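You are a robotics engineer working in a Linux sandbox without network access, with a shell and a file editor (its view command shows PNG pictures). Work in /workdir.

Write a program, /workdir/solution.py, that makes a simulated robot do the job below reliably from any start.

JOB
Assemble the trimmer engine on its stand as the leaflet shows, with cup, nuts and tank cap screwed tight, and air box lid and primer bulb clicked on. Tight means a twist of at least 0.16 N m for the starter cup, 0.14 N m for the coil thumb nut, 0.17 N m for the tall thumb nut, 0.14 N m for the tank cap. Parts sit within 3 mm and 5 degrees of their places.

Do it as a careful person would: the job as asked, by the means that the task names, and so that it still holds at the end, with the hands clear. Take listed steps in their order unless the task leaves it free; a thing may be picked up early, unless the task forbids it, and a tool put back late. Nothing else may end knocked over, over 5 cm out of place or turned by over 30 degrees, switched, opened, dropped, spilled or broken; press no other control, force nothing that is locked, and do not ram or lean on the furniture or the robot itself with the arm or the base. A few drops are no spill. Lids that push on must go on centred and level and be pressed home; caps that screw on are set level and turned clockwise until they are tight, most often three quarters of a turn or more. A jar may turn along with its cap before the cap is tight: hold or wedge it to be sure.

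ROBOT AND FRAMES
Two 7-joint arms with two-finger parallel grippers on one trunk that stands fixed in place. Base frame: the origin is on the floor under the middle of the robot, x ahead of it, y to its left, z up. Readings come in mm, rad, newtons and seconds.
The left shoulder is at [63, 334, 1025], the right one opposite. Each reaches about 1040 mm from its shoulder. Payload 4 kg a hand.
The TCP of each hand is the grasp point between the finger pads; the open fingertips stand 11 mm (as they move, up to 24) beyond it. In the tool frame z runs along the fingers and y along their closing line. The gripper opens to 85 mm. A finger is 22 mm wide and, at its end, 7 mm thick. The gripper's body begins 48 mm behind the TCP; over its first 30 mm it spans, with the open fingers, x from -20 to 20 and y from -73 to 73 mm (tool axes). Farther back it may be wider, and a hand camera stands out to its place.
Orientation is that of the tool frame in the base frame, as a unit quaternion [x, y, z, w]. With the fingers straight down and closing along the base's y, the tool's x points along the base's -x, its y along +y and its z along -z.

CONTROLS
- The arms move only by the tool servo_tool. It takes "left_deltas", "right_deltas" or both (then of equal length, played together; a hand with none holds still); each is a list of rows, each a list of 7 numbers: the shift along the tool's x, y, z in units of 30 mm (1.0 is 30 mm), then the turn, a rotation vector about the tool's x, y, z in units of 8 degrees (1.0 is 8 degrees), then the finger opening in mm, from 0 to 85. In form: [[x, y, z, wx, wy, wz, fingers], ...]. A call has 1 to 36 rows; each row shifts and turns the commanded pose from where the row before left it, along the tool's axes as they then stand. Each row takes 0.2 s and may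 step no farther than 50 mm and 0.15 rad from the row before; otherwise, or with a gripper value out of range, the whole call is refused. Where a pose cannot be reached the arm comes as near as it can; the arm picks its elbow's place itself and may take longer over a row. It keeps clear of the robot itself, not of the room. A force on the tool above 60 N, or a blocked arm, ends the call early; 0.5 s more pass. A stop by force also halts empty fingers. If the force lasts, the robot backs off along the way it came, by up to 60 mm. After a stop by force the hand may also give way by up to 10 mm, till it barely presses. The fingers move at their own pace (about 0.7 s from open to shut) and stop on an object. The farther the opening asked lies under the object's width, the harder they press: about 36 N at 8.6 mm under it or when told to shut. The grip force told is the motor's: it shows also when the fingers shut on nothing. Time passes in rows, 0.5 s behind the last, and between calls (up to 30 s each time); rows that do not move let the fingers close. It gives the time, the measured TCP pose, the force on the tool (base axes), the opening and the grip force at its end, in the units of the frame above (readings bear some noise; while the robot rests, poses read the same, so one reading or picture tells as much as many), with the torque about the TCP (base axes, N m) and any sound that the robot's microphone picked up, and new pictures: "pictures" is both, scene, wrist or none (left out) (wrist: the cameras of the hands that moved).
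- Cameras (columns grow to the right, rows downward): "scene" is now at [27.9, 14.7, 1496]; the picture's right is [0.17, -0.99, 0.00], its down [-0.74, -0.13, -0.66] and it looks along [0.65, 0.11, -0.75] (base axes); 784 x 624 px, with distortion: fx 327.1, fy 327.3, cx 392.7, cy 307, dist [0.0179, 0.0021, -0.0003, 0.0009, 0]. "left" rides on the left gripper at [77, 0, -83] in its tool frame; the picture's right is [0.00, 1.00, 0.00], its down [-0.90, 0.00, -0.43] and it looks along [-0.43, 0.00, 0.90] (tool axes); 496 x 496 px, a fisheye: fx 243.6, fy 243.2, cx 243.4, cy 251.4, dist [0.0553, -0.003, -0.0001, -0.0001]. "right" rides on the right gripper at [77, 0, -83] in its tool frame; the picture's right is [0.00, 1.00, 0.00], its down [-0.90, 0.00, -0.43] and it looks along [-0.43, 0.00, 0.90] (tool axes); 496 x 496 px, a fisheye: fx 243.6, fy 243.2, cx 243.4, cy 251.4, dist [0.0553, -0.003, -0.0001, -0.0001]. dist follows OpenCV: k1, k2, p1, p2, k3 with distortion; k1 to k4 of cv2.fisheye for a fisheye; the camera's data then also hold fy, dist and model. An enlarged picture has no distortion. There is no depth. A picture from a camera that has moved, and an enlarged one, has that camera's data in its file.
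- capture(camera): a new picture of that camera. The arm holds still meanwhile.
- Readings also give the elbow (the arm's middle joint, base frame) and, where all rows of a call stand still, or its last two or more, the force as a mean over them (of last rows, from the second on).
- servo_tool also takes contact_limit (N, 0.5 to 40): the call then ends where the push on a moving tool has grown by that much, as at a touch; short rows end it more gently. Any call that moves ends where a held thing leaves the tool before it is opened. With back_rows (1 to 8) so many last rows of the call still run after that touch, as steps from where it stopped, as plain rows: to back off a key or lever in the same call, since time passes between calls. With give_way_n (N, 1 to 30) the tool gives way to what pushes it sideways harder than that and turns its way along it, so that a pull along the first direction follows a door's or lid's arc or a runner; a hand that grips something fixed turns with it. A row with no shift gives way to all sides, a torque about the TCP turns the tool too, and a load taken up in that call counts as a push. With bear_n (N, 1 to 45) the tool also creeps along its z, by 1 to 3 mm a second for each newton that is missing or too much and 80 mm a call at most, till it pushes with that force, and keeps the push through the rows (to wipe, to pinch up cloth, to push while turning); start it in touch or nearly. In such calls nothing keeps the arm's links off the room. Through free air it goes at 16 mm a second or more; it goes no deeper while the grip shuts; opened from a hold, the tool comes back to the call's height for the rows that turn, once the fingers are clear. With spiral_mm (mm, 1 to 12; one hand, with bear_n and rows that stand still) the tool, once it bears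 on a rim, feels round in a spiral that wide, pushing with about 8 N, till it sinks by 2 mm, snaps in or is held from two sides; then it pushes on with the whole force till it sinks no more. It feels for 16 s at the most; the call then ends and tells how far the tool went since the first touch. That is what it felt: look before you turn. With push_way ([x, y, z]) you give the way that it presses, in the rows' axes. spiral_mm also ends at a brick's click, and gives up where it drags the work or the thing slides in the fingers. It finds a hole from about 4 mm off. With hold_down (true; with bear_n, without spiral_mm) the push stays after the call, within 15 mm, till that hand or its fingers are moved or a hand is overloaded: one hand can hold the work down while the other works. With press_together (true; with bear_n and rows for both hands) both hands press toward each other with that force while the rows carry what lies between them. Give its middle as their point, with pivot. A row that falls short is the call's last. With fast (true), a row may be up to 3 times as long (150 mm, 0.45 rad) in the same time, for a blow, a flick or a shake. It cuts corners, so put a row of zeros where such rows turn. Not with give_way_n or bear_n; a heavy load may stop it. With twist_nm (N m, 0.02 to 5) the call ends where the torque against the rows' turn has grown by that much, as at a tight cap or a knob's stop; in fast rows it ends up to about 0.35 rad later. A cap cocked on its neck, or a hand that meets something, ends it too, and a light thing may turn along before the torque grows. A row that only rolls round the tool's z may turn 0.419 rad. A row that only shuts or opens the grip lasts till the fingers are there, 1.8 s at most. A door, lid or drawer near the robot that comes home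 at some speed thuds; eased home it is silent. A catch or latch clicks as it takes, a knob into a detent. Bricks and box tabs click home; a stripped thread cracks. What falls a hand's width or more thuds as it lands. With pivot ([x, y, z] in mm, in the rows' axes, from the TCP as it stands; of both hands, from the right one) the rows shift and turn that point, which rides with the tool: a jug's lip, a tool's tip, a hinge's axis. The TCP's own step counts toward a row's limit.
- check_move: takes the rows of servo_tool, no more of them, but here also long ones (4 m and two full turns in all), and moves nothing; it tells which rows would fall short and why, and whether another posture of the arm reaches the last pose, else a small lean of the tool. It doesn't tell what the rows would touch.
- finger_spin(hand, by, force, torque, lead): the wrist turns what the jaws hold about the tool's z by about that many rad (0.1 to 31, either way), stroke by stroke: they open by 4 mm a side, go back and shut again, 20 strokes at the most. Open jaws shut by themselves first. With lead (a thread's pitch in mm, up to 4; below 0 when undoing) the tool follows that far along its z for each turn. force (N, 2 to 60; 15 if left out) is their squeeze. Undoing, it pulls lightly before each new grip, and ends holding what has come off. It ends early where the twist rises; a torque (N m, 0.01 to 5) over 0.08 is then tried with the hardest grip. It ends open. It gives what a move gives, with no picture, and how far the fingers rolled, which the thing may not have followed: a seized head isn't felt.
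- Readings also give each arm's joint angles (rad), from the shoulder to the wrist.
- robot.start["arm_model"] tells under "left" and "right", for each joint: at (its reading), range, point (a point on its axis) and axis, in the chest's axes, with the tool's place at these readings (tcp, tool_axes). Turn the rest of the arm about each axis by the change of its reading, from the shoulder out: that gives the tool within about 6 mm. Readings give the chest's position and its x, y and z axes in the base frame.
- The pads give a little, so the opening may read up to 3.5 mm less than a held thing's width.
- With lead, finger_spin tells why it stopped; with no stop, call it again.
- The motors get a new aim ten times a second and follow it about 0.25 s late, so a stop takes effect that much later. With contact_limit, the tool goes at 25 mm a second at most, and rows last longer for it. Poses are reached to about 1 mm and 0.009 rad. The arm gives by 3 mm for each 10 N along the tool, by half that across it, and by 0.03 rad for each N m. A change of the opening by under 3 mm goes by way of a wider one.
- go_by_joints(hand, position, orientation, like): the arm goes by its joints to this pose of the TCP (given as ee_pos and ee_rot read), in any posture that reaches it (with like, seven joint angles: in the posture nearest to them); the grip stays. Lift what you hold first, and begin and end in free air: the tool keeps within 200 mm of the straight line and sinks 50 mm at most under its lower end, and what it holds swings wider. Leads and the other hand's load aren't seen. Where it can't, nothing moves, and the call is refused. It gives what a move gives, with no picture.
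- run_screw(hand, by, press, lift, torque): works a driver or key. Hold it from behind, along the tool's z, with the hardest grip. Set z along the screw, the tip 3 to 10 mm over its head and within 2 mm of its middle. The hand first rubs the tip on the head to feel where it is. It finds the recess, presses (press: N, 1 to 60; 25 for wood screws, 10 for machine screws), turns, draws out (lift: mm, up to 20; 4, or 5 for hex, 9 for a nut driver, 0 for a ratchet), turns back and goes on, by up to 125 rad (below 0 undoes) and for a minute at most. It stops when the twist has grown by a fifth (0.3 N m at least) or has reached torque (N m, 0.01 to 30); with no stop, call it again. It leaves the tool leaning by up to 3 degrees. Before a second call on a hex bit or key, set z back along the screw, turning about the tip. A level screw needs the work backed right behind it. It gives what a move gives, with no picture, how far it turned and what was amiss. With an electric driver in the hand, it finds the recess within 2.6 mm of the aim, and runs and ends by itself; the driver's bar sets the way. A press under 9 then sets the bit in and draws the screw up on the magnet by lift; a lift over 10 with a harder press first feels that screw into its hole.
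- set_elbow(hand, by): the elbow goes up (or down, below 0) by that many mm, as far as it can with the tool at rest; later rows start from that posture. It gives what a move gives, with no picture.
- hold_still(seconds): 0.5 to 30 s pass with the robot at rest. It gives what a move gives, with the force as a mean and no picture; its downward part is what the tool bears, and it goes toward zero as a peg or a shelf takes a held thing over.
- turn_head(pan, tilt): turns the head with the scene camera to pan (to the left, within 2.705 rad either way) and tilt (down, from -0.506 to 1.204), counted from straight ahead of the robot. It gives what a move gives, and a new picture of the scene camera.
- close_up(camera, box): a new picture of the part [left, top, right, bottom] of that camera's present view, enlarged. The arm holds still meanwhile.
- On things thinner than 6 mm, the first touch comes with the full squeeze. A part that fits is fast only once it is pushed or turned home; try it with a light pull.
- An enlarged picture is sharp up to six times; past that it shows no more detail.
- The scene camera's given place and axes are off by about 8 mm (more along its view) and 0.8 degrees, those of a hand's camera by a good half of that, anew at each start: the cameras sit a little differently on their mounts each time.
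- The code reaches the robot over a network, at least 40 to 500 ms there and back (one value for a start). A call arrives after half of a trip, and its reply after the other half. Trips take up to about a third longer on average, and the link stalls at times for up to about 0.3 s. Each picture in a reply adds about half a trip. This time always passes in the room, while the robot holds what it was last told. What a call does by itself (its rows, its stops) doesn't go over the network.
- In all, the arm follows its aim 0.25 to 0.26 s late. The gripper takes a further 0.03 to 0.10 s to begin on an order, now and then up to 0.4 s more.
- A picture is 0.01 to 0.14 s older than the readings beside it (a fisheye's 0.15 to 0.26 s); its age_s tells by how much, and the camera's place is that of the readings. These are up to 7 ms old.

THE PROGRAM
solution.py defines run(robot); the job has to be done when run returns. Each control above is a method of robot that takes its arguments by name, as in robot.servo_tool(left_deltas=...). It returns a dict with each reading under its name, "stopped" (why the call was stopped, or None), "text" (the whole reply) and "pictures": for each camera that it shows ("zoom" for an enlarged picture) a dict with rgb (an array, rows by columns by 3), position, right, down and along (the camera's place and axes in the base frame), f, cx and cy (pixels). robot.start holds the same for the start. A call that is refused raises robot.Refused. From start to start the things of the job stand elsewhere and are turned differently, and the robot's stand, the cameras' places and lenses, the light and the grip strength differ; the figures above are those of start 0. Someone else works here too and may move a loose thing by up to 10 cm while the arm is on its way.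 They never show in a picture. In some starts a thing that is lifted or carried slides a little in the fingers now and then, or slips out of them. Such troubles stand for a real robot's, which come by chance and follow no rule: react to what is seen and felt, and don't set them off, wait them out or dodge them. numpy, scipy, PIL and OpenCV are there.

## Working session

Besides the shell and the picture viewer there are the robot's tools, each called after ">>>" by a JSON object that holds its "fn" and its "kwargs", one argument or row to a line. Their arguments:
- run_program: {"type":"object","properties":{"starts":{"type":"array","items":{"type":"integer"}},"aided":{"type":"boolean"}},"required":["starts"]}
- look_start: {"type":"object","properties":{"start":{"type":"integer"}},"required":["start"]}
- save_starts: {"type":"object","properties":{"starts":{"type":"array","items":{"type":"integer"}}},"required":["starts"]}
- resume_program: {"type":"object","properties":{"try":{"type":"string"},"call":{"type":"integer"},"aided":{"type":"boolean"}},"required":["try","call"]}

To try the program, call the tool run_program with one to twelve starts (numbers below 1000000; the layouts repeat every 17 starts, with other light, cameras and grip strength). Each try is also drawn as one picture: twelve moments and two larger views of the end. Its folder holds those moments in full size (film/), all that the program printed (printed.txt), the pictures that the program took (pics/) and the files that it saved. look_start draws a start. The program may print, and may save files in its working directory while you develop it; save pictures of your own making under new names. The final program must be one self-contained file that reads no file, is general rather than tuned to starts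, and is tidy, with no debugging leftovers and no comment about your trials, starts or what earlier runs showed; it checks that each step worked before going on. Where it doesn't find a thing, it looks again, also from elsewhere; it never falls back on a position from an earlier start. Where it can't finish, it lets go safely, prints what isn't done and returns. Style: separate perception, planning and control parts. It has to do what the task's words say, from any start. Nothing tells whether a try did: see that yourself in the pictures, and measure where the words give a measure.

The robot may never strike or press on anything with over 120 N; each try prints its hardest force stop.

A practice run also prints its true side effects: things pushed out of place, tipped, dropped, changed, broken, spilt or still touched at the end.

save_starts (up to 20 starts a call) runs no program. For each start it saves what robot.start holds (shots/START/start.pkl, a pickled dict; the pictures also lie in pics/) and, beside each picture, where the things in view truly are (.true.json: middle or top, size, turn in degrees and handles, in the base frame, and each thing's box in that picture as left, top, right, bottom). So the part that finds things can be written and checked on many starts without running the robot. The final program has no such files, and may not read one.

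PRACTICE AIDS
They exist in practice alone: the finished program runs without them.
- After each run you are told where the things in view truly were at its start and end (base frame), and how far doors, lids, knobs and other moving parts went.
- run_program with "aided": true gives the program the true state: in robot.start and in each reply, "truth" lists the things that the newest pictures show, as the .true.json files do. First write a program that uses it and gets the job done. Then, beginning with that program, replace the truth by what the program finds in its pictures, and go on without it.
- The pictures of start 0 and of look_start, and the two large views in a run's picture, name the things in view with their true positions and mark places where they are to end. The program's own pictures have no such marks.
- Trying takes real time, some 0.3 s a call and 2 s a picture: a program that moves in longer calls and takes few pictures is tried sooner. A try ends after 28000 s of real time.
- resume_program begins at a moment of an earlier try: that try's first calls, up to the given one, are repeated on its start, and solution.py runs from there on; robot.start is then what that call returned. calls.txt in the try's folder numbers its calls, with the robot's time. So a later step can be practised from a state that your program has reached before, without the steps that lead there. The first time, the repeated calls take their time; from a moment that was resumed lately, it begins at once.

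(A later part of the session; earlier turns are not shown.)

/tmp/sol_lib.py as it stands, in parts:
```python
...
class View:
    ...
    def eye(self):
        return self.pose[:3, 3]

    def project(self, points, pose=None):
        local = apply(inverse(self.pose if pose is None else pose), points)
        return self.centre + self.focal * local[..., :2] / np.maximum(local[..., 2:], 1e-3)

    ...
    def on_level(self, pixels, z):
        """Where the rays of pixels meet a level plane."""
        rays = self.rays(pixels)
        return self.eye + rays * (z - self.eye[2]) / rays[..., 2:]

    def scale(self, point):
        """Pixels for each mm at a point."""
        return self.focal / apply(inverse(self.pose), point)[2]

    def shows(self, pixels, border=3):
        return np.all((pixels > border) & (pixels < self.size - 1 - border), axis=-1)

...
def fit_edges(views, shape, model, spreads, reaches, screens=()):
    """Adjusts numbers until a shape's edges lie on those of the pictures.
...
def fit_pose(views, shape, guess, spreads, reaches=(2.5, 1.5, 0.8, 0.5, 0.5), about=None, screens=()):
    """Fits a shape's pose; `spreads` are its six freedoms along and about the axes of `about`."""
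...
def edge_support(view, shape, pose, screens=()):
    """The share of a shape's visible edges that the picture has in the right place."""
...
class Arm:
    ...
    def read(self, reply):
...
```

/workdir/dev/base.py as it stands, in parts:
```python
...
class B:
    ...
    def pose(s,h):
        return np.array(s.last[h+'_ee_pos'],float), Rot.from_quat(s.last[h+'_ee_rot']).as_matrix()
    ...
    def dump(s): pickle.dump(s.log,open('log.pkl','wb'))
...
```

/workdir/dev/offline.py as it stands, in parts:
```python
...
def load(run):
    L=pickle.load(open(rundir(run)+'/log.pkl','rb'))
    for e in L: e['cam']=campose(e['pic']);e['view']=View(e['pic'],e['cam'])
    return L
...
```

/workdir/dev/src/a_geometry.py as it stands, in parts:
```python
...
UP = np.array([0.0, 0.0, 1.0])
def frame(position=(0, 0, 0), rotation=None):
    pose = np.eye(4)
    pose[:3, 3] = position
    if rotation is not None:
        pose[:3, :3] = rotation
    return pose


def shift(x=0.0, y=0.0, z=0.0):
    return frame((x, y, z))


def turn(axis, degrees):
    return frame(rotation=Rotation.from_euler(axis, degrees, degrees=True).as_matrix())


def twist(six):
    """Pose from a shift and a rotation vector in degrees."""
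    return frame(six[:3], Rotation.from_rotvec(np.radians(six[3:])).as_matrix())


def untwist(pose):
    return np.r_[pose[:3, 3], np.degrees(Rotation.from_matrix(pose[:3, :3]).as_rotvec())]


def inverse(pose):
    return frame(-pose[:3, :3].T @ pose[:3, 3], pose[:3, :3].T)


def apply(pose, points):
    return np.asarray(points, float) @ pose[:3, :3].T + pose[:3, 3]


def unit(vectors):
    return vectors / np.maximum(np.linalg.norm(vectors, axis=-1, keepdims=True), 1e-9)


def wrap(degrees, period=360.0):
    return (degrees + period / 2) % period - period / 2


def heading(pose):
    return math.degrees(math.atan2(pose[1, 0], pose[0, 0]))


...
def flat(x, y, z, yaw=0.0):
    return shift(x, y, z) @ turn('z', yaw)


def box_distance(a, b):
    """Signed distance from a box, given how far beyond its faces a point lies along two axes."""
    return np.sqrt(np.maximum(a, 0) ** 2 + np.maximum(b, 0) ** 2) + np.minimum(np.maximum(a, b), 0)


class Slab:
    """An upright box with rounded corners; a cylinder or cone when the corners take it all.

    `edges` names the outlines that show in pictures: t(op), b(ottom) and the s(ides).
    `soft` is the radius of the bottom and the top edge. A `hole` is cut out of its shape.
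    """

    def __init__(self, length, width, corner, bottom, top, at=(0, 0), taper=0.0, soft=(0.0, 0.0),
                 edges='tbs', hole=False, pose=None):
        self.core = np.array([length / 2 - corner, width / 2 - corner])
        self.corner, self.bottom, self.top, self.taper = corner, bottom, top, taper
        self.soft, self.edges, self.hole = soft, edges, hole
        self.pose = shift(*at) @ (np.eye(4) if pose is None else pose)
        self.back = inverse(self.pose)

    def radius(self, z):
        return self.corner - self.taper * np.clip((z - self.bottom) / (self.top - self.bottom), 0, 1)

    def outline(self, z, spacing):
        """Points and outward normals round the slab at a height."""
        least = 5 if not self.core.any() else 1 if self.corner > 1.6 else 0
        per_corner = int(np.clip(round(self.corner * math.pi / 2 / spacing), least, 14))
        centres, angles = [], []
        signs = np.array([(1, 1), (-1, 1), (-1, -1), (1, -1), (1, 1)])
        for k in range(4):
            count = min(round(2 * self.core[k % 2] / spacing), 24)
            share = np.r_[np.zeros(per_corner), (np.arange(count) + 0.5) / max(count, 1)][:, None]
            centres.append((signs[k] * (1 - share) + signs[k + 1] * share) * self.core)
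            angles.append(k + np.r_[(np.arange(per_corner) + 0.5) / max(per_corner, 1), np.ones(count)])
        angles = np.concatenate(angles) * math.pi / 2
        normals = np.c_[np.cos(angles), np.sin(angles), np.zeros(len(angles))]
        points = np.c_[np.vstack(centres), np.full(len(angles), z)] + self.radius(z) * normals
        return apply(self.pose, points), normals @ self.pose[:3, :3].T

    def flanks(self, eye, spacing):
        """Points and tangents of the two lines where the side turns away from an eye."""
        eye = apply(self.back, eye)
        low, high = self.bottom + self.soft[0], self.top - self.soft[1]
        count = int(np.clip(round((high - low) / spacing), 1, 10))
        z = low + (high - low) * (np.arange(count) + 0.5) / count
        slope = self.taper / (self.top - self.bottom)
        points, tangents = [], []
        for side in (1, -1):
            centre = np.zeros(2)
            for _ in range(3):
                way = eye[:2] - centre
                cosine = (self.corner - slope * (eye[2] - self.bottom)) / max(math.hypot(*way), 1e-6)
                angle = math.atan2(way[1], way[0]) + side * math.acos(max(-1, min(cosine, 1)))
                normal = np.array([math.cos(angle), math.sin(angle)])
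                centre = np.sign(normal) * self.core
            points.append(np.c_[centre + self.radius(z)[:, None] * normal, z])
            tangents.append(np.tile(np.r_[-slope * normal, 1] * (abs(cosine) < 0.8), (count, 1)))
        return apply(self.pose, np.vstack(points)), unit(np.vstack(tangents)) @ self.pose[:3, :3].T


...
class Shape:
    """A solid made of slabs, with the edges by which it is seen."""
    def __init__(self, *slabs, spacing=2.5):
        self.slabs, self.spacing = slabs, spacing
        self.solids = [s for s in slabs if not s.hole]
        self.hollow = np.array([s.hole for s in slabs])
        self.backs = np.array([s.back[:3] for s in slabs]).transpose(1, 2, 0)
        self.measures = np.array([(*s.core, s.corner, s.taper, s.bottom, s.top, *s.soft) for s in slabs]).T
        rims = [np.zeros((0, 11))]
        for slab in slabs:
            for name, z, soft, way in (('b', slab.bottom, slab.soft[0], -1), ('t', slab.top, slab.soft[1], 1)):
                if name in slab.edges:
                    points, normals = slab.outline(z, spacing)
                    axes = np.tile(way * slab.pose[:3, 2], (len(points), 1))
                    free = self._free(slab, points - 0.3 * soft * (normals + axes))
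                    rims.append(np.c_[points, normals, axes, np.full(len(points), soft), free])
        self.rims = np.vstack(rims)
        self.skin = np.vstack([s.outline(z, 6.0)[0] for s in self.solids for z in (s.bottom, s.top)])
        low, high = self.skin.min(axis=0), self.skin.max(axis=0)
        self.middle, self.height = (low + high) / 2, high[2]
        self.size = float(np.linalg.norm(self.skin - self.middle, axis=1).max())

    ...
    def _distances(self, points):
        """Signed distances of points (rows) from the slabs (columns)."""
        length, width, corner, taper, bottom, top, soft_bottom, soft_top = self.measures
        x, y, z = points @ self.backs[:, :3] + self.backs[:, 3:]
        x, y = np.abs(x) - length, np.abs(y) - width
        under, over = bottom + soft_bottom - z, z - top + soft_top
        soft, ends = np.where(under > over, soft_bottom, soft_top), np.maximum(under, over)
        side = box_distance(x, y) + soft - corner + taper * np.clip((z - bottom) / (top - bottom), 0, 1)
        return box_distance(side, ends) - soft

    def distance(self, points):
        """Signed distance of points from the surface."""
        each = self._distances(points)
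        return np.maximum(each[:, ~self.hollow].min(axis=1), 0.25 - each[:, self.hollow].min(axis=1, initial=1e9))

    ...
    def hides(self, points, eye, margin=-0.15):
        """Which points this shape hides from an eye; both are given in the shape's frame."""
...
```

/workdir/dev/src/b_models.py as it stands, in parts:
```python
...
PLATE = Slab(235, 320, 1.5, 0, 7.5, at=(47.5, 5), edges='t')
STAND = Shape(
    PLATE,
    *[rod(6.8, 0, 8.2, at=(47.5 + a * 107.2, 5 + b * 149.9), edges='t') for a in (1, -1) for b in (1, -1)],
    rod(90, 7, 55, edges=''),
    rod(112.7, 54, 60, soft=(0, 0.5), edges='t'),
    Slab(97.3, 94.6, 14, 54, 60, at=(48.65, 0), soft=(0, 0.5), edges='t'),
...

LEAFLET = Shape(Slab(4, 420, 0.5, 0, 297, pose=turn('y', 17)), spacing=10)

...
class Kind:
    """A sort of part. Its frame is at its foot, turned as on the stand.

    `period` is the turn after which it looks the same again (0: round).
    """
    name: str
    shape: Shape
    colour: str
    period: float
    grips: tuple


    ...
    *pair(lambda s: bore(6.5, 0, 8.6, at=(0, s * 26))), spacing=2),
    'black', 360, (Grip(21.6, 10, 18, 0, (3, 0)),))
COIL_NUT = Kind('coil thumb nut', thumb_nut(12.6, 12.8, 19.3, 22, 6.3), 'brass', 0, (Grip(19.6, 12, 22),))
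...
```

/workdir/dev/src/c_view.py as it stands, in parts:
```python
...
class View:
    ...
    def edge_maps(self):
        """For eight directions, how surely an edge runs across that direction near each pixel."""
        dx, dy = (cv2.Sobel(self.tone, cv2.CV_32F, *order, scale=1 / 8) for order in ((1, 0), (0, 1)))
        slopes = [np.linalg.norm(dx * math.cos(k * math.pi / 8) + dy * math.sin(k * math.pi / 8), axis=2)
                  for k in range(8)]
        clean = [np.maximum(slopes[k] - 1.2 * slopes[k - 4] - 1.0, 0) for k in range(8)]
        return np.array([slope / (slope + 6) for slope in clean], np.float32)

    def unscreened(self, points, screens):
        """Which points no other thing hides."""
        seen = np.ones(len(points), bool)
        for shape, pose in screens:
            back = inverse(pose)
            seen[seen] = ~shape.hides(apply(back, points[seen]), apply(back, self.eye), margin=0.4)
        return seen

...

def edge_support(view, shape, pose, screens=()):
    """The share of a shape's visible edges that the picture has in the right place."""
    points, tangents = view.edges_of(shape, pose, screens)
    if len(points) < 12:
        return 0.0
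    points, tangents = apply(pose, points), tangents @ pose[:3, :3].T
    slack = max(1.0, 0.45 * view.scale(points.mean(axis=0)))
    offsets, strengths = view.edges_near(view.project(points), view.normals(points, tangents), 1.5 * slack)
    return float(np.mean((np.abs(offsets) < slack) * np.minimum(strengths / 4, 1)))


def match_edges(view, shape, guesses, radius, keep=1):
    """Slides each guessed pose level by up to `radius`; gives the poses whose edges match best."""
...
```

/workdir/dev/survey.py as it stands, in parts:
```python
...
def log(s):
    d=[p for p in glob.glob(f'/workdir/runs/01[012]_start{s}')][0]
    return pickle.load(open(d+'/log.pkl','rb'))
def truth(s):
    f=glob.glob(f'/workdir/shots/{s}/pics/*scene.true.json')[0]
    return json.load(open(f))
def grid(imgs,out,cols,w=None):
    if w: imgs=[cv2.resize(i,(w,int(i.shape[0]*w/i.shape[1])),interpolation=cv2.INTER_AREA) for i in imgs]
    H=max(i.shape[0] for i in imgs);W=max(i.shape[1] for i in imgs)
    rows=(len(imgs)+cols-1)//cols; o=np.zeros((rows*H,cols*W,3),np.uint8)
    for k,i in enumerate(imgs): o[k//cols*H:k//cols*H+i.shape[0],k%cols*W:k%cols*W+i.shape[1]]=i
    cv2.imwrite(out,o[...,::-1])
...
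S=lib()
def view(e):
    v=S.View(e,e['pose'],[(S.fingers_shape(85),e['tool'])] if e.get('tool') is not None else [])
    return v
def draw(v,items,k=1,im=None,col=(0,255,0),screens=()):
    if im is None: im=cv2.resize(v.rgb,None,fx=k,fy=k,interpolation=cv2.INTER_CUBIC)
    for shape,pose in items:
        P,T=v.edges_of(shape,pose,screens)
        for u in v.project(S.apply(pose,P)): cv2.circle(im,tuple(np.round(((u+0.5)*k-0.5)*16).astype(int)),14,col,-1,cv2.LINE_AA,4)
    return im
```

```bash
cd /workdir/dev; python3 - <<'E'
s=open('src/a_geometry.py').read()
s=s.replace("a cylinder or cone when","a cylinder when")
s=s.replace("at=(0, 0), taper=0.0, soft=(0.0, 0.0),\n                 edges","at=(0, 0), soft=(0.0, 0.0),\n                 edges")
s=s.replace("self.corner, self.bottom, self.top, self.taper = corner, bottom, top, taper","self.corner, self.bottom, self.top = corner, bottom, top")
old=s[s.index("    def radius(self, z):"):s.index("    def outline(self, z, spacing)")]
s=s.replace(old,"")
s=s.replace("+ self.radius(z) * normals","+ self.corner * normals")
s=s.replace("        slope = self.taper / (self.top - self.bottom)\n","")
s=s.replace("cosine = (self.corner - slope * (eye[2] - self.bottom)) / max(math.hypot(*way), 1e-6)","cosine = self.corner / max(math.hypot(*way), 1e-6)")
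s=s.replace("math.acos(max(-1, min(cosine, 1)))","math.acos(min(cosine, 1))")
s=s.replace("points.append(np.c_[centre + self.radius(z)[:, None] * normal, z])","points.append(np.c_[np.tile(centre + self.corner * normal, (count, 1)), z])")
s=s.replace("tangents.append(np.tile(np.r_[-slope * normal, 1] * (abs(cosine) < 0.8), (count, 1)))","tangents.append(np.tile(UP * (cosine < 0.8), (count, 1)))")
s=s.replace("unit(np.vstack(tangents)) @ self.pose","np.vstack(tangents) @ self.pose")
s=s.replace("s.corner, s.taper, s.bottom","s.corner, s.bottom").replace("length, width, corner, taper, bottom","length, width, corner, bottom")
s=s.replace("""        side = box_distance(x, y) + soft - corner + taper * np.clip((z - bottom) / (top - bottom), 0, 1)
        return box_distance(side, ends) - soft""","""        return box_distance(box_distance(x, y) + soft - corner, ends) - soft""")
open('src/a_geometry.py','w').write(s)
E
cat >> survey.py <<'E'
KINDS=[S.FLYWHEEL,S.CUP,S.SPACER,S.COIL,S.COIL_NUT,S.BULB,S.FILTER,S.LID,S.MOUNT,S.TANK,S.CAP,S.COVER,S.STARTER,S.TALL_NUT]
NAMES={'finned flywheel':S.FLYWHEEL,'pleated filter':S.FILTER,**{k.name:k for k in KINDS}}
TRUE_STAND=S.flat(695,100,740)
def true_parts(s):
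    out=[]
    for t in truth(s)['things']:
        k=NAMES.get(t['name'])
        if k is None: continue
        yaw=t['yaw']+90
        p=S.flat(t['centre'][0],t['centre'][1],740,yaw)@S.shift(-k.shape.middle[0],-k.shape.middle[1])
        out.append((k,p))
    return out
def scene_views(s):
    l=log(s); vs=[view(e) for e in l['scene']]
    st=S.fit_pose([vs[4]],S.STAND,l['stand'],[10,10,20,0,0,3],reaches=(8,5,3,2))
    c0=S.inverse(vs[4].pose)@TRUE_STAND@S.inverse(st)@vs[4].pose
    c0=S.frame(c0[:3,3]) if 0 else c0
    six=S.untwist(c0)
    n=S.fit_edges([vs[4]],S.STAND,lambda n,c:(c@c0@S.twist(n),TRUE_STAND),[8,8,12,.8,.8,.8],(3,2,1.2,1,1))
    for v in vs: v.pose=v.pose@c0@S.twist(n)
    return vs
E
cat > t.py <<'E'
from survey import *
from collections import defaultdict
st=defaultdict(list); err=defaultdict(list); sup=defaultdict(list)
for s in range(17):
    vs=scene_views(s)
    for k,p in true_parts(s):
        v=min(vs[1:4],key=lambda v:np.linalg.norm(v.project(p[:3,3])-v.size/2))
        q=S.fit_pose([v],k.shape,p,[3,3,0,0,0,3 if k.period else 0],(3,2,1,1))
        err[k.name].append(np.r_[(q-p)[:2,3],S.wrap(S.heading(q)-S.heading(p))]); sup[k.name].append(S.edge_support(v,k.shape,q))
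        u=v.project(S.apply(q,k.shape.middle)); r=int(k.shape.size*v.scale(q[:3,3])*1.2)
        U=np.dstack(np.meshgrid(np.linspace(u[0]-r,u[0]+r,40),np.linspace(u[1]-r,u[1]+r,40))).reshape(-1,2)
        U=U[v.shows(U)]
        W=v.on_level(U,739); b=S.inverse(q); inside=k.shape.hides(S.apply(b,W),S.apply(b,v.eye),-0.7)
        lg=np.log(v.rgb.astype(np.float32)+12)
        ref=np.median(lg[::4,::4].reshape(-1,3),axis=0)
        c=lg[U[inside,1].astype(int),U[inside,0].astype(int)]-ref
        st[k.name].append(np.c_[c.mean(1),c[:,0]-c[:,1],c[:,1]-c[:,2]])
for n in st:
    a=np.vstack(st[n]); e=np.array(err[n]); med=np.array([np.median(x,axis=0) for x in st[n]])
    print('%-15s'%n,'err',e.mean(0),e.std(0),'sup %.2f %.2f'%(np.min(sup[n]),np.mean(sup[n])))
    print('      L',np.percentile(a[:,0],[10,50,90]),'rg',np.percentile(a[:,1],[10,50,90]),'gb',np.percentile(a[:,2],[10,50,90]),'medrange',med.min(0),med.max(0))
E
python3 t.py
```

```text
flywheel        err [-0.21 -0.19  0.  ] [0.36 0.31 0.  ] sup 0.73 0.78
      L [-0.71  0.04  0.21] rg [-0.05 -0.04 -0.02] gb [-0.04 -0.01  0.03] medrange [-0.02 -0.05 -0.03] [ 0.11 -0.03  0.01]
coil spacer     err [-0.18  0.02  0.  ] [0.29 0.33 0.  ] sup 0.83 0.92
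      L [-0.66  0.2   0.44] rg [-0.05 -0.02  0.02] gb [-0.05  0.01  0.07] medrange [ 0.02 -0.04 -0.06] [0.34 0.   0.03]
ignition coil   err [ 0.41  0.12 -0.06] [0.21 0.36 0.35] sup 0.74 0.84
      L [-1.48 -0.86 -0.34] rg [-0.07 -0.05 -0.01] gb [-0.2  -0.15 -0.06] medrange [-0.93 -0.06 -0.17] [-0.72 -0.04 -0.13]
fan cover       err [0.21 0.29 0.03] [0.33 0.24 0.26] sup 0.93 0.95
      L [-1.03 -0.41 -0.25] rg [-0.7  -0.62 -0.32] gb [-0.62 -0.56 -0.42] medrange [-0.51 -0.64 -0.57] [-0.34 -0.59 -0.53]
pull starter    err [ 0.15 -0.04  0.03] [0.24 0.24 0.29] sup 0.79 0.88
      L [-1.09 -0.12  0.04] rg [-0.01  0.02  0.05] gb [-0.03  0.04  0.09] medrange [-0.16  0.01  0.02] [-0.06  0.02  0.06]
air filter      err [ 0.1 -0.1 -0. ] [0.29 0.35 0.25] sup 0.95 0.99
      L [-1.18 -0.28  0.12] rg [0.16 0.32 0.87] gb [0.55 0.72 1.31] medrange [-0.32  0.28  0.69] [-0.22  0.4   0.75]
tank mount      err [ 0.02 -0.13  0.  ] [0.33 0.31 0.  ] sup 0.71 0.80
      L [-1.96 -1.54 -1.17] rg [-0.07 -0.03  0.01] gb [-0.12 -0.05  0.02] medrange [-1.62 -0.05 -0.08] [-1.44 -0.02 -0.04]
fuel tank       err [ 0.16 -0.32 -0.02] [0.27 0.34 0.31] sup 0.78 0.85
      L [-0.49 -0.    0.26] rg [0.01 0.03 0.07] gb [0.14 0.19 0.3 ] medrange [-0.06  0.02  0.16] [0.04 0.05 0.23]
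starter cup     err [-0.44 -0.26  0.  ] [0.27 0.29 0.  ] sup 0.79 0.86
      L [-1.27 -0.45 -0.1 ] rg [0.07 0.1  0.22] gb [0.48 0.6  1.05] medrange [-0.49  0.08  0.57] [-0.32  0.11  0.62]
coil thumb nut  err [-0.1   0.06  0.  ] [0.3  0.31 0.  ] sup 0.85 0.89
      L [-1.21 -0.34 -0.14] rg [0.16 0.19 0.26] gb [0.6  0.79 0.97] medrange [-0.46  0.17  0.76] [-0.14  0.22  0.83]
tall thumb nut  err [-0.13 -0.34  0.  ] [0.28 0.35 0.  ] sup 0.87 0.91
      L [-1.92 -1.22 -0.92] rg [-0.06 -0.02  0.02] gb [-0.16 -0.06  0.01] medrange [-1.41 -0.05 -0.17] [-1.02 -0.01 -0.03]
air box lid     err [-0.09 -0.11 -0.12] [0.31 0.27 0.3 ] sup 0.97 0.99
      L [-1.14 -0.52 -0.44] rg [-0.04 -0.02  0.01] gb [-0.1  -0.04  0.03] medrange [-0.55 -0.03 -0.05] [-0.47 -0.01 -0.01]
```

```bash
cd /workdir/dev; cat > t.py <<'E'
from survey import *
ims=[]
for s in (1,13,7,12):
    vs=scene_views(s); v=vs[0]; ims.append(v.rgb)
    g=v.rgb.min(axis=2); ref=np.median(g)
    m=cv2.morphologyEx((g>1.22*ref).astype(np.uint8),cv2.MORPH_CLOSE,np.ones((5,5)))
    n,lab,st,_=cv2.connectedComponentsWithStats(m); k=1+st[1:,4].argmax()
    c=cv2.convexHull(cv2.findNonZero((lab==k).astype(np.uint8))); q=cv2.approxPolyDP(c,8,True)[:,0]
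    print(s,q.tolist(),v.on_level(q,740)[:,:2].round().tolist())
grid(ims,'m.png',2)
print([t for t in truth(1)['things'] if t['name'] not in NAMES], truth(1).keys())
E
python3 t.py
```

```text
1 [[783, 547], [22, 456], [16, 421], [31, 367], [274, 34], [551, 69], [783, 466]] [[482.0, -377.0], [482.0, 530.0], [532.0, 563.0], [622.0, 586.0], [1673.0, 503.0], [1596.0, -133.0], [596.0, -402.0]]
13 [[783, 520], [7, 427], [5, 351], [217, 9], [485, 50], [688, 268], [771, 397], [783, 437]] [[482.0, -381.0], [483.0, 557.0], [602.0, 620.0], [1658.0, 635.0], [1545.0, 13.0], [901.0, -328.0], [663.0, -403.0], [600.0, -405.0]]
7 [[783, 543], [0, 462], [0, 387], [205, 49], [501, 36], [783, 457]] [[482.0, -371.0], [483.0, 539.0], [593.0, 593.0], [1535.0, 594.0], [1679.0, -36.0], [600.0, -398.0]]
12 [[783, 555], [10, 460], [59, 334], [334, 46], [623, 74], [783, 456]] [[482.0, -363.0], [488.0, 536.0], [696.0, 571.0], [1638.0, 358.0], [1596.0, -279.0], [618.0, -393.0]]
[] dict_keys(['time_s', 'things'])
```

View /workdir/dev/m.png

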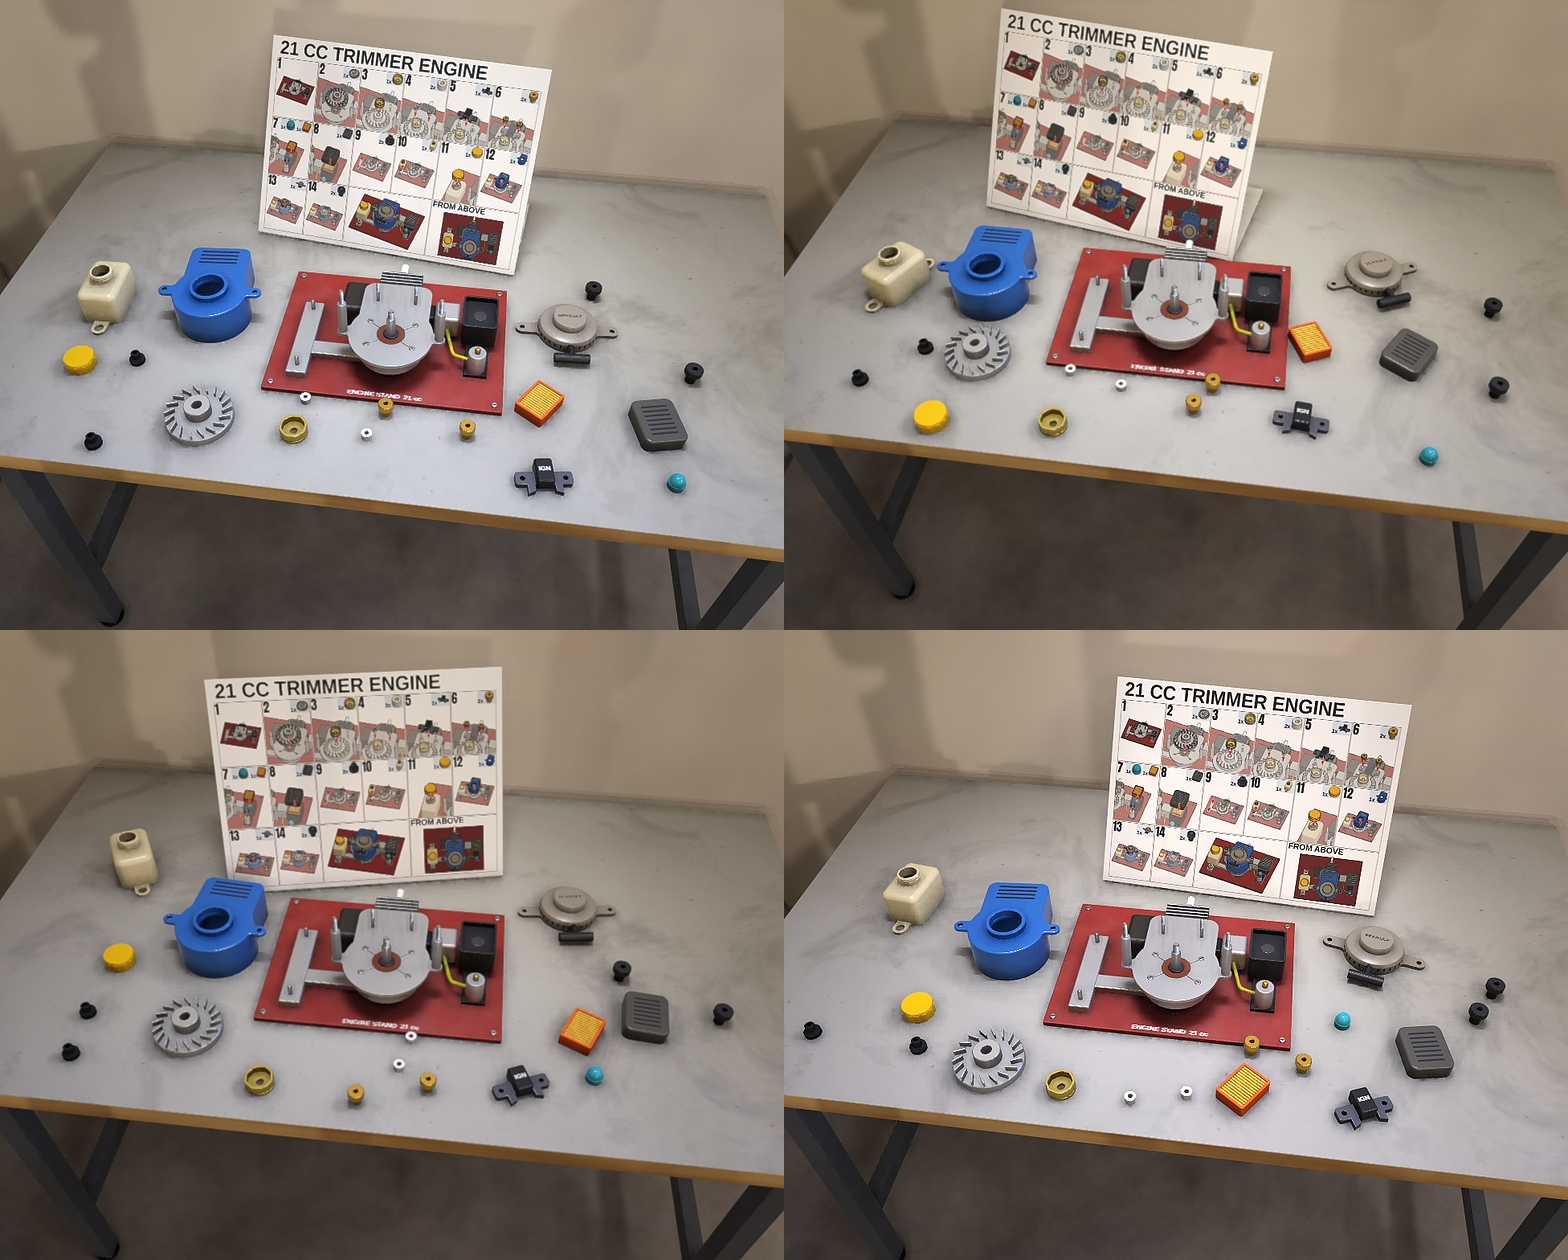

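```bash
cd /workdir/dev; cat > t.py <<'E'
from survey import *
from scipy.optimize import least_squares
for s,C in ((1,[(274,36),(551,69),(259,231),(513,274)]),(12,[(1117-784,677-630),(1412-784,704-630),(1102-784,881-630),(1375-784,916-630)]),(13,[(1002-784,10),(1273-784,51),(987-784,206),(1234-784,259)])):
    v=scene_views(s)[0]
    def f(x):
        p=S.flat(x[0],x[1],740,x[2])@S.turn('y',x[3])
        return (v.project(S.apply(p,[(0,x[4]/2,x[5]),(0,-x[4]/2,x[5]),(0,x[4]/2,0),(0,-x[4]/2,0)]))-C).ravel()
    r=least_squares(f,[900,100,0,17,420,297]);print(r.x,r.fun)
E
python3 t.py
```

```text
[931.86 143.97  -6.49  30.34 420.69 301.39] [ 0.08 -0.49 -0.35  0.41 -0.05  0.2   0.35 -0.13]
[912.24  36.22  -3.24  30.98 424.96 303.66] [-0.01 -0.24 -0.08  0.21  0.02  0.12  0.08 -0.1 ]
[910.14 239.56 -10.16  30.71 422.08 300.56] [-0.04 -0.1   0.13  0.11  0.03  0.14 -0.13 -0.15]
```

```bash
cd /workdir/dev; python3 - <<'E'
s=open('src/a_geometry.py').read()
s=s.replace("""        self.skin = np.vstack([s.outline(z, 6.0)[0] for s in self.solids for z in (s.bottom, s.top)])
""","""        self.hulls = [np.vstack([s.outline(z, 6.0)[0] for z in (s.bottom, s.top)]) for s in self.solids]
        self.skin = np.vstack(self.hulls)
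""")
open('src/a_geometry.py','w').write(s)
s=open('src/b_models.py').read()
s=s.replace("LEAFLET = Shape(Slab(4, 420, 0.5, 0, 297, pose=turn('y', 17)), spacing=10)",
"""LEAFLET = Shape(Slab(302, 421, 0.5, -2, 0, at=(0, 0), pose=turn('y', -59.5) @ shift(151), edges='t'),
                Slab(150, 421, 0.5, 0, 3, at=(75, 0), edges=''), spacing=10)

# Colours against that of the bench, as logarithms: lightness, red over green, green over blue.
METAL, WHITE, GREY, SLATE, BLACK = (0.05, -0.03, 0), (0.3, -0.02, 0), (-0.5, -0.02, -0.03), (-0.85, -0.05, -0.14), (-1.35, -0.03, -0.06)
BEIGE, CREAM, GOLD, BRASS = (-0.1, 0.02, 0.04), (0, 0.03, 0.19), (-0.42, 0.1, 0.6), (-0.32, 0.19, 0.79)
YELLOW, ORANGE, BLUE, TEAL = (-0.3, 0.2, 1.5), (-0.28, 0.36, 0.75), (-0.41, -0.62, -0.56), (-0.25, -0.75, -0.05)""".replace("at=(0, 0), ",""))
import re
for c in 'metal gold white brass teal orange grey cream yellow blue beige'.split(): s=s.replace(f"'{c}'",c.upper())
s=s.replace("'black', 360","SLATE, 360").replace("'black'","BLACK").replace("colour: str","colour: tuple")
open('src/b_models.py','w').write(s)
s=open('src/c_view.py').read()
s=s.replace('''    def unscreened(self''','''    def silhouette(self, things, grow=0):
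        """The pixels that shapes at their poses cover."""
        mask = np.zeros(self.rgb.shape[:2], np.uint8)
        for shape, pose in things:
            for hull in shape.hulls:
                corners = np.clip(self.project(apply(pose, hull)), -5000, 5000).round().astype(np.int32)
                cv2.fillConvexPoly(mask, cv2.convexHull(corners), 1)
        return cv2.dilate(mask, np.ones((2 * grow + 1, 2 * grow + 1))) > 0

    def unscreened(self''')
open('src/c_view.py','w').write(s)
E
cat > src/d_finding.py <<'E'


def level_pose(pose):
    return flat(*pose[:3, 3], heading(pose))


def find_stand(view):
    """The stand's pose from a picture that shows its whole red plate, or None."""
    red, green, blue = cv2.split(view.rgb.astype(np.float32) + 8)
    mask = ((red > 1.6 * green) & (blue > 0.8 * green)).astype(np.uint8)
    count, labels, stats, _ = cv2.connectedComponentsWithStats(mask)
    if count < 2:
        return None
    rows, columns = np.nonzero(labels == 1 + stats[1:, cv2.CC_STAT_AREA].argmax())
    drop = 500.0
    spots = (view.on_level(np.c_[columns, rows], view.eye[2] - drop) - view.eye)[:, :2]
    middle, sides, angle = cv2.minAreaRect(spots.astype(np.float32))
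    scale = 2 * (PLATE.core + PLATE.corner).sum() / max(sum(sides), 1)
    plate = flat(*(view.eye + scale * np.r_[middle, -drop]), angle + 90 * (sides[0] > sides[1]))
    poses = [fit_pose([view], STAND, plate @ turn('z', half) @ inverse(PLATE.pose @ shift(z=PLATE.top)),
                      (10, 10, 20, 0, 0, 3), (8, 5, 3, 2, 1.5, 1)) for half in (0, 180)]
    best = max(poses, key=lambda pose: edge_support(view, STAND, pose))
    return best if edge_support(view, STAND, best) > 0.5 else None


def calibrate_hand(views, guess):
    """The error of a hand camera's mount, the stand's pose, and how well the pictures agree with both."""
    guess = match_edges(views[0], STAND, [shift(z=z) @ guess for z in range(-36, 37, 9)], 40)[0]

    def model(numbers, camera):
        return camera @ twist(numbers[:6]), guess @ flat(*numbers[6:])

    numbers = fit_edges(views, STAND, model, (5, 5, 7, 0.5, 0.5, 0.5, 10, 10, 20, 2), (8, 5, 3, 2, 1.2, 0.8, 0.5, 0.5))
    for view in views:
        view.pose, stand = model(numbers, view.pose)
    return twist(numbers[:6]), stand, min(edge_support(view, STAND, stand) for view in views)


def calibrate_head(view, seen, stand):
    """The error of the scene camera's pose, from where it sees the stand and where that is."""
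    rough = inverse(view.pose) @ stand @ inverse(seen) @ view.pose
    numbers = fit_edges([view], STAND, lambda six, camera: (camera @ rough @ twist(six), stand),
                        (8, 8, 12, 0.8, 0.8, 0.8), (3, 2, 1.2, 1, 1))
    return rough @ twist(numbers)


def find_leaflet(view, stand):
    """The pose of the board that carries the leaflet, or None."""
    poses = []
    for y in (-150, 0, 150):
        guesses = [stand @ flat(240, y, 0, yaw) for yaw in range(-24, 25, 3)]
        poses += [fit_pose([view], LEAFLET, pose, (20, 20, 0, 0, 0, 5), (15, 10, 6, 3, 2))
                  for pose in match_edges(view, LEAFLET, guesses, 130, keep=2)]
    best = max(poses, key=lambda pose: edge_support(view, LEAFLET, pose, slack=2.5), default=None)
    return best if best is not None and edge_support(view, LEAFLET, best, slack=2.5) > 0.5 else None


def likeness(shades, colour):
    spread = 0.08 + 0.2 * math.hypot(*colour[1:])
    return np.exp(-0.5 * (((shades - np.float32(colour)) / np.float32((0.3, spread, spread))) ** 2).sum(axis=-1))


class Search:
    """Looks for parts on the bench in one view, apart from the things that are known there."""

    def __init__(self, view, level, known):
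        self.view, self.level, self.known = view, level, known
        logs = np.log(cv2.GaussianBlur(view.rgb.astype(np.float32), (0, 0), 0.8) + 12)
        free = ~view.silhouette([*known, *view.screens], grow=1)
        red, green, blue = cv2.split(logs - np.median(logs[free][::7], axis=0) if free.any() else logs)
        self.shades = np.dstack([(red + green + blue) / 3, red - green, green - blue])
        self.scale = view.scale(view.on_level(view.size / 2, level))
        near = 2 * int(3 * self.scale) + 1
        edges = view.edge_maps.max(axis=0) * ~view.silhouette([*known, *view.screens], grow=4)
        self.weight = free * cv2.dilate(np.clip(2.5 * edges - 0.5, 0, 1), np.ones((near, near)))

    def spots(self, kind, count):
        """Places where the picture has a part's colour over about its size."""
        reach = kind.shape.size * self.scale
        merit = cv2.GaussianBlur(likeness(self.shades, kind.colour) * self.weight, (0, 0), 0.45 * reach)
        for _ in range(count):
            _, best, _, pixel = cv2.minMaxLoc(merit)
            if best < 0.06:
                break
            cv2.circle(merit, pixel, int(1.2 * reach), 0, -1)
            yield self.view.on_level(pixel, self.level + 0.6 * kind.shape.height)

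    def quality(self, kind, pose):
        """How well the edges and the colour at a pose agree with a part, from 0 to 1."""
        inside = self.view.silhouette([(kind.shape, pose)])
        if inside.sum() < 20 or not self.view.shows(self.view.project(apply(pose, kind.shape.skin))).all():
            return 0.0
        colour = likeness(np.median(self.shades[inside], axis=0), kind.colour)
        return edge_support(self.view, kind.shape, pose, self.known) * min(1.0, 2.5 * colour)

    def candidates(self, kind, count):
        """Qualities and poses of things that may be a part."""
        for x, y, _ in self.spots(kind, count):
            guesses = [flat(x, y, self.level, yaw) @ shift(*-kind.shape.middle[:2])
                       for yaw in np.arange(0, kind.period or 1, 10)]
            for guess in match_edges(self.view, kind.shape, guesses, 4 + 0.4 * kind.shape.size, keep=2):
                pose = fit_pose([self.view], kind.shape, guess, (4, 4, 0, 0, 0, 6 * bool(kind.period)),
                                (4, 2.5, 1.5, 1, 1), screens=self.known)
                yield self.quality(kind, pose), pose


def overlap(first, second):
    """Whether two shapes at their poses run into each other."""
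    if np.linalg.norm(apply(first[1], first[0].middle) - apply(second[1], second[0].middle)) > first[0].size + second[0].size:
        return False
    return any(a.distance(apply(inverse(at) @ other, b.skin * 0.8 + b.middle * 0.2)).min() < -1.0
               for (a, at), (b, other) in ((first, second), (second, first)))


def find_parts(views, kinds, level, known):
    """Poses on the bench for a list of kinds, with None for those that no view shows."""
    known, poses = list(known), [None] * len(kinds)
    for kind in sorted(dict.fromkeys(kinds), key=lambda kind: -kind.shape.size):
        wanted = [k for k, other in enumerate(kinds) if other is kind]
        found = [result for view in views for result in Search(view, level, known).candidates(kind, len(wanted) + 2)]
        for quality, pose in sorted(found, key=lambda result: -result[0]):
            if wanted and quality > 0.55 and not any(overlap((kind.shape, pose), thing) for thing in known):
                poses[wanted.pop(0)] = pose
                known.append((kind.shape, pose))
    return poses
E
python3 - <<'E'
s=open('/workdir/dev/src/c_view.py').read()
s=s.replace("def edge_support(view, shape, pose, screens=()):","def edge_support(view, shape, pose, screens=(), slack=0.45):")
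s=s.replace("slack = max(1.0, 0.45 * view.scale","slack = max(1.0, slack * view.scale")
open('/workdir/dev/src/c_view.py','w').write(s)
E
cat > t.py <<'E'
from survey import *
import time
ims=[]
kinds=[st.kind for st in S.STEPS]
out={}
for s in range(17):
    t0=time.time()
    l=log(s); vs=[view(e) for e in l['scene']]
    seen=S.find_stand(vs[0]); seen2=S.find_stand(vs[4])
    c=S.calibrate_head(vs[4],seen2,TRUE_STAND)
    for v in vs: v.pose=v.pose@c
    lf=S.find_leaflet(vs[0],TRUE_STAND); t1=time.time()
    known=[(S.STAND,TRUE_STAND)]+([(S.LEAFLET,lf)] if lf is not None else [])
    P=S.find_parts(vs[1:4],kinds,740,known)
    msg=[]
    for k,p in true_parts(s):
        d=min([np.linalg.norm((q-p)[:2,3])+abs(S.wrap(S.heading(q)-S.heading(p),k.period or 1e-3)) for kk,q in zip(kinds,P) if kk is k and q is not None],default=999)
        if d>1.6: msg.append((k.name,round(d,1)))
    print(s,seen[:3,3].round(),seen2[:3,3].round(),None if lf is None else (lf[:2,3].round(),round(S.heading(lf))),[k.name for k,p in zip(kinds,P) if p is None],msg,'%.1f %.1f'%(t1-t0,time.time()-t1))
    out[s]=(lf,P)
    ims.append(draw(vs[0],known[1:]+[(k.shape,p) for k,p in zip(kinds,P) if p is not None])[20:520])
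pickle.dump(out,open('layouts.pkl','wb'))
grid(ims,'m.png',4,w=500)
E
python3 t.py
```

```text
0 [694.  87. 733.] [693.  87. 734.] (array([922.,  53.]), 9) [] [('coil spacer', np.float64(171.2))] 1.9 25.6
1 [689. 100. 716.] [689. 100. 716.] (array([931., 144.]), -6) [] [('coil spacer', np.float64(100.3))] 1.4 27.1
2 [690. 119. 745.] [691. 119. 744.] (array([944.,  74.]), 5) [] [('coil spacer', np.float64(56.2))] 1.4 27.2
3 [688. 104. 744.] [689. 104. 743.] (array([883.,  91.]), -1) [] [] 1.4 25.6
4 [689. 100. 746.] [689. 100. 746.] (array([910., 206.]), 8) ['coil thumb nut'] [('coil spacer', np.float64(76.3)), ('coil thumb nut', np.float64(135.2))] 1.7 26.7
5 [685. 125. 737.] [685. 125. 737.] (array([921., 159.]), 8) [] [('coil spacer', np.float64(267.6))] 1.4 25.1
6 [703. 106. 728.] [703. 106. 728.] (array([913.,  60.]), -1) [] [] 1.4 27.1
7 [673. 105. 737.] [673. 104. 737.] (array([915., 154.]), 13) [] [('coil spacer', np.float64(46.0))] 1.4 25.0
8 [704. 107. 737.] [704. 107. 737.] (array([882.,  87.]), 5) [] [('coil spacer', np.float64(173.0))] 1.4 25.5
9 [692. 101. 747.] [691. 101. 747.] (array([900., 169.]), 10) ['coil thumb nut'] [('coil spacer', np.float64(92.4)), ('coil thumb nut', np.float64(106.0))] 1.7 24.7
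10 [699.  85. 735.] [698.  85. 735.] (array([912.,  91.]), -5) [] [] 1.3 25.3
11 [695. 106. 742.] [695. 105. 742.] (array([890.,  53.]), -2) [] [('coil spacer', np.float64(57.2))] 1.3 26.1
12 [671.  96. 730.] [671.  96. 729.] (array([915.,  37.]), -3) ['flywheel'] [('flywheel', 999), ('coil spacer', np.float64(67.1))] 1.4 25.7
13 [714. 104. 738.] [714. 104. 738.] (array([909., 241.]), -10) ['pull starter'] [('coil spacer', np.float64(73.5)), ('pull starter', 999)] 1.3 25.7
14 [686. 110. 738.] [686. 110. 738.] (array([897.,  76.]), -1) [] [('coil spacer', np.float64(127.2))] 1.7 26.0
15 [695. 106. 732.] [695. 106. 732.] (array([908.,  63.]), 3) ['coil spacer'] [('coil spacer', np.float64(66.6))] 1.3 25.5
16 [678.  97. 748.] [679.  96. 747.] (array([915.,  77.]), -11) [] [('coil spacer', np.float64(86.5))] 1.4 27.2
```

```bash
cd /workdir/dev; cat > t.py <<'E'
from survey import *
lay=pickle.load(open('layouts.pkl','rb'))
kinds=[st.kind for st in S.STEPS]
for s,k in ((0,S.SPACER),(5,S.SPACER),(15,S.SPACER),(12,S.FLYWHEEL),(13,S.STARTER)):
    vs=scene_views(s); lf,P=lay[s]
    known=[(S.STAND,TRUE_STAND),(S.LEAFLET,lf)]+[(kk.shape,p) for kk,p in zip(kinds,P) if p is not None and kk.shape.size>k.shape.size]
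    print(s,k.name,[p[:2,3] for kk,p in true_parts(s) if kk is k])
    for v in vs[1:4]:
        se=S.Search(v,740,known)
        print('   ',[(round(float(q),2),p[:2,3].round().tolist()) for q,p in se.candidates(k,4)])
        for kk,p in true_parts(s):
            if kk is k and v.shows(v.project(p[:3,3])):
                ins=v.silhouette([(k.shape,p)]); print('       true',round(se.quality(k,p),2),round(S.edge_support(v,k.shape,p),2),np.median(se.shades[ins],axis=0),v.project(p[:3,3]).round())
grid([v.rgb for v in vs[1:4]],'m.png',3,w=600)
E
python3 t.py
```

```text
0 coil spacer [array([579., 146.]), array([609., -23.])]
    [(0.86, [609.0, -23.0]), (0.87, [609.0, -23.0]), (0.0, [468.0, -156.0]), (0.86, [609.0, -23.0])]
       true 0.79 0.79 [-0.04 -0.01 -0.03] [100. 418.]
    [(0.94, [579.0, 146.0]), (0.94, [579.0, 146.0]), (0.86, [609.0, -23.0]), (0.85, [609.0, -23.0])]
       true 0.89 0.9 [-0.11 -0.01 -0.  ] [317. 471.]
       true 0.57 0.84 [-0.18 -0.   -0.  ] [587. 460.]
    [(0.0, [468.0, 383.0]), (0.07, [538.0, 378.0]), (0.0, [630.0, 259.0]), (0.0, [468.0, 387.0])]
5 coil spacer [array([600., 258.]), array([607.,  -9.])]
    [(0.95, [606.0, -9.0]), (0.95, [606.0, -9.0]), (0.0, [468.0, -209.0]), (0.95, [606.0, -9.0])]
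       true 0.78 0.78 [ 0.14 -0.03 -0.05] [ 22. 419.]
    [(0.8, [600.0, 259.0]), (0.95, [607.0, -9.0]), (0.8, [600.0, 259.0]), (0.95, [607.0, -9.0])]
       true 0.58 0.79 [-0.14 -0.01 -0.04] [ 93. 437.]
       true 0.79 0.79 [-0.   -0.01 -0.04] [510. 458.]
    [(0.95, [600.0, 259.0]), (0.96, [600.0, 259.0]), (0.96, [600.0, 259.0]), (0.96, [600.0, 259.0])]
       true 0.79 0.79 [ 0.06 -0.02 -0.03] [564. 490.]
15 coil spacer [array([618.,  32.]), array([579., -22.])]
    [(0.86, [579.0, -22.0]), (0.86, [579.0, -22.0]), (0.0, [468.0, -182.0]), (0.86, [579.0, -22.0])]
       true 0.87 0.87 [ 0.14 -0.03 -0.06] [ 63. 451.]
    [(0.87, [579.0, -22.0]), (0.87, [579.0, -22.0]), (0.87, [579.0, -22.0]), (0.0, [468.0, 15.0])]
       true 0.87 0.95 [-0.11  0.01 -0.02] [474. 439.]
       true 0.87 0.87 [ 0.01 -0.01 -0.02] [554. 497.]
    [(0.0, [468.0, 364.0]), (0.0, [633.0, 261.0]), (0.0, [633.0, 261.0]), (0.0, [468.0, 368.0])]
12 flywheel [array([557., 314.])]
    [(0.19, [731.0, -311.0]), (0.25, [617.0, -39.0]), (0.0, [574.0, 12.0]), (0.11, [640.0, -215.0])]
    [(0.0, [557.0, 314.0]), (0.0, [520.0, 290.0]), (0.0, [524.0, 281.0]), (0.18, [564.0, 280.0])]
       true 0.0 0.86 [-0.12 -0.01 -0.02] [ 22. 502.]
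    [(0.0, [557.0, 314.0]), (0.0, [557.0, 314.0]), (0.0, [551.0, 324.0]), (0.0, [531.0, 278.0])]
       true 0.0 0.77 [ 0.05 -0.02 -0.04] [486. 562.]
13 pull starter [array([ 859.11, -176.35])]
    [(0.37, [858.0, -173.0]), (0.5, [859.0, -177.0]), (0.14, [784.0, -198.0]), (0.21, [784.0, -197.0]), (0.02, [695.0, -73.0]), (0.08, [741.0, -75.0]), (0.12, [624.0, -76.0]), (0.18, [599.0, -44.0])]
       true 0.82 0.82 [-0.17  0.03  0.05] [308. 133.]
    [(0.0, [657.0, 316.0]), (0.0, [642.0, 353.0]), (0.0, [859.0, -176.0]), (0.0, [859.0, -176.0]), (0.0, [1024.0, 39.0]), (0.0, [998.0, 27.0]), (0.19, [597.0, -43.0]), (0.16, [622.0, -75.0])]
    [(0.24, [619.0, 358.0]), (0.21, [619.0, 373.0]), (0.29, [749.0, 540.0]), (0.19, [773.0, 530.0]), (0.0, [503.0, 371.0]), (0.0, [500.0, 368.0]), (0.21, [685.0, 454.0]), (0.18, [681.0, 428.0])]
```

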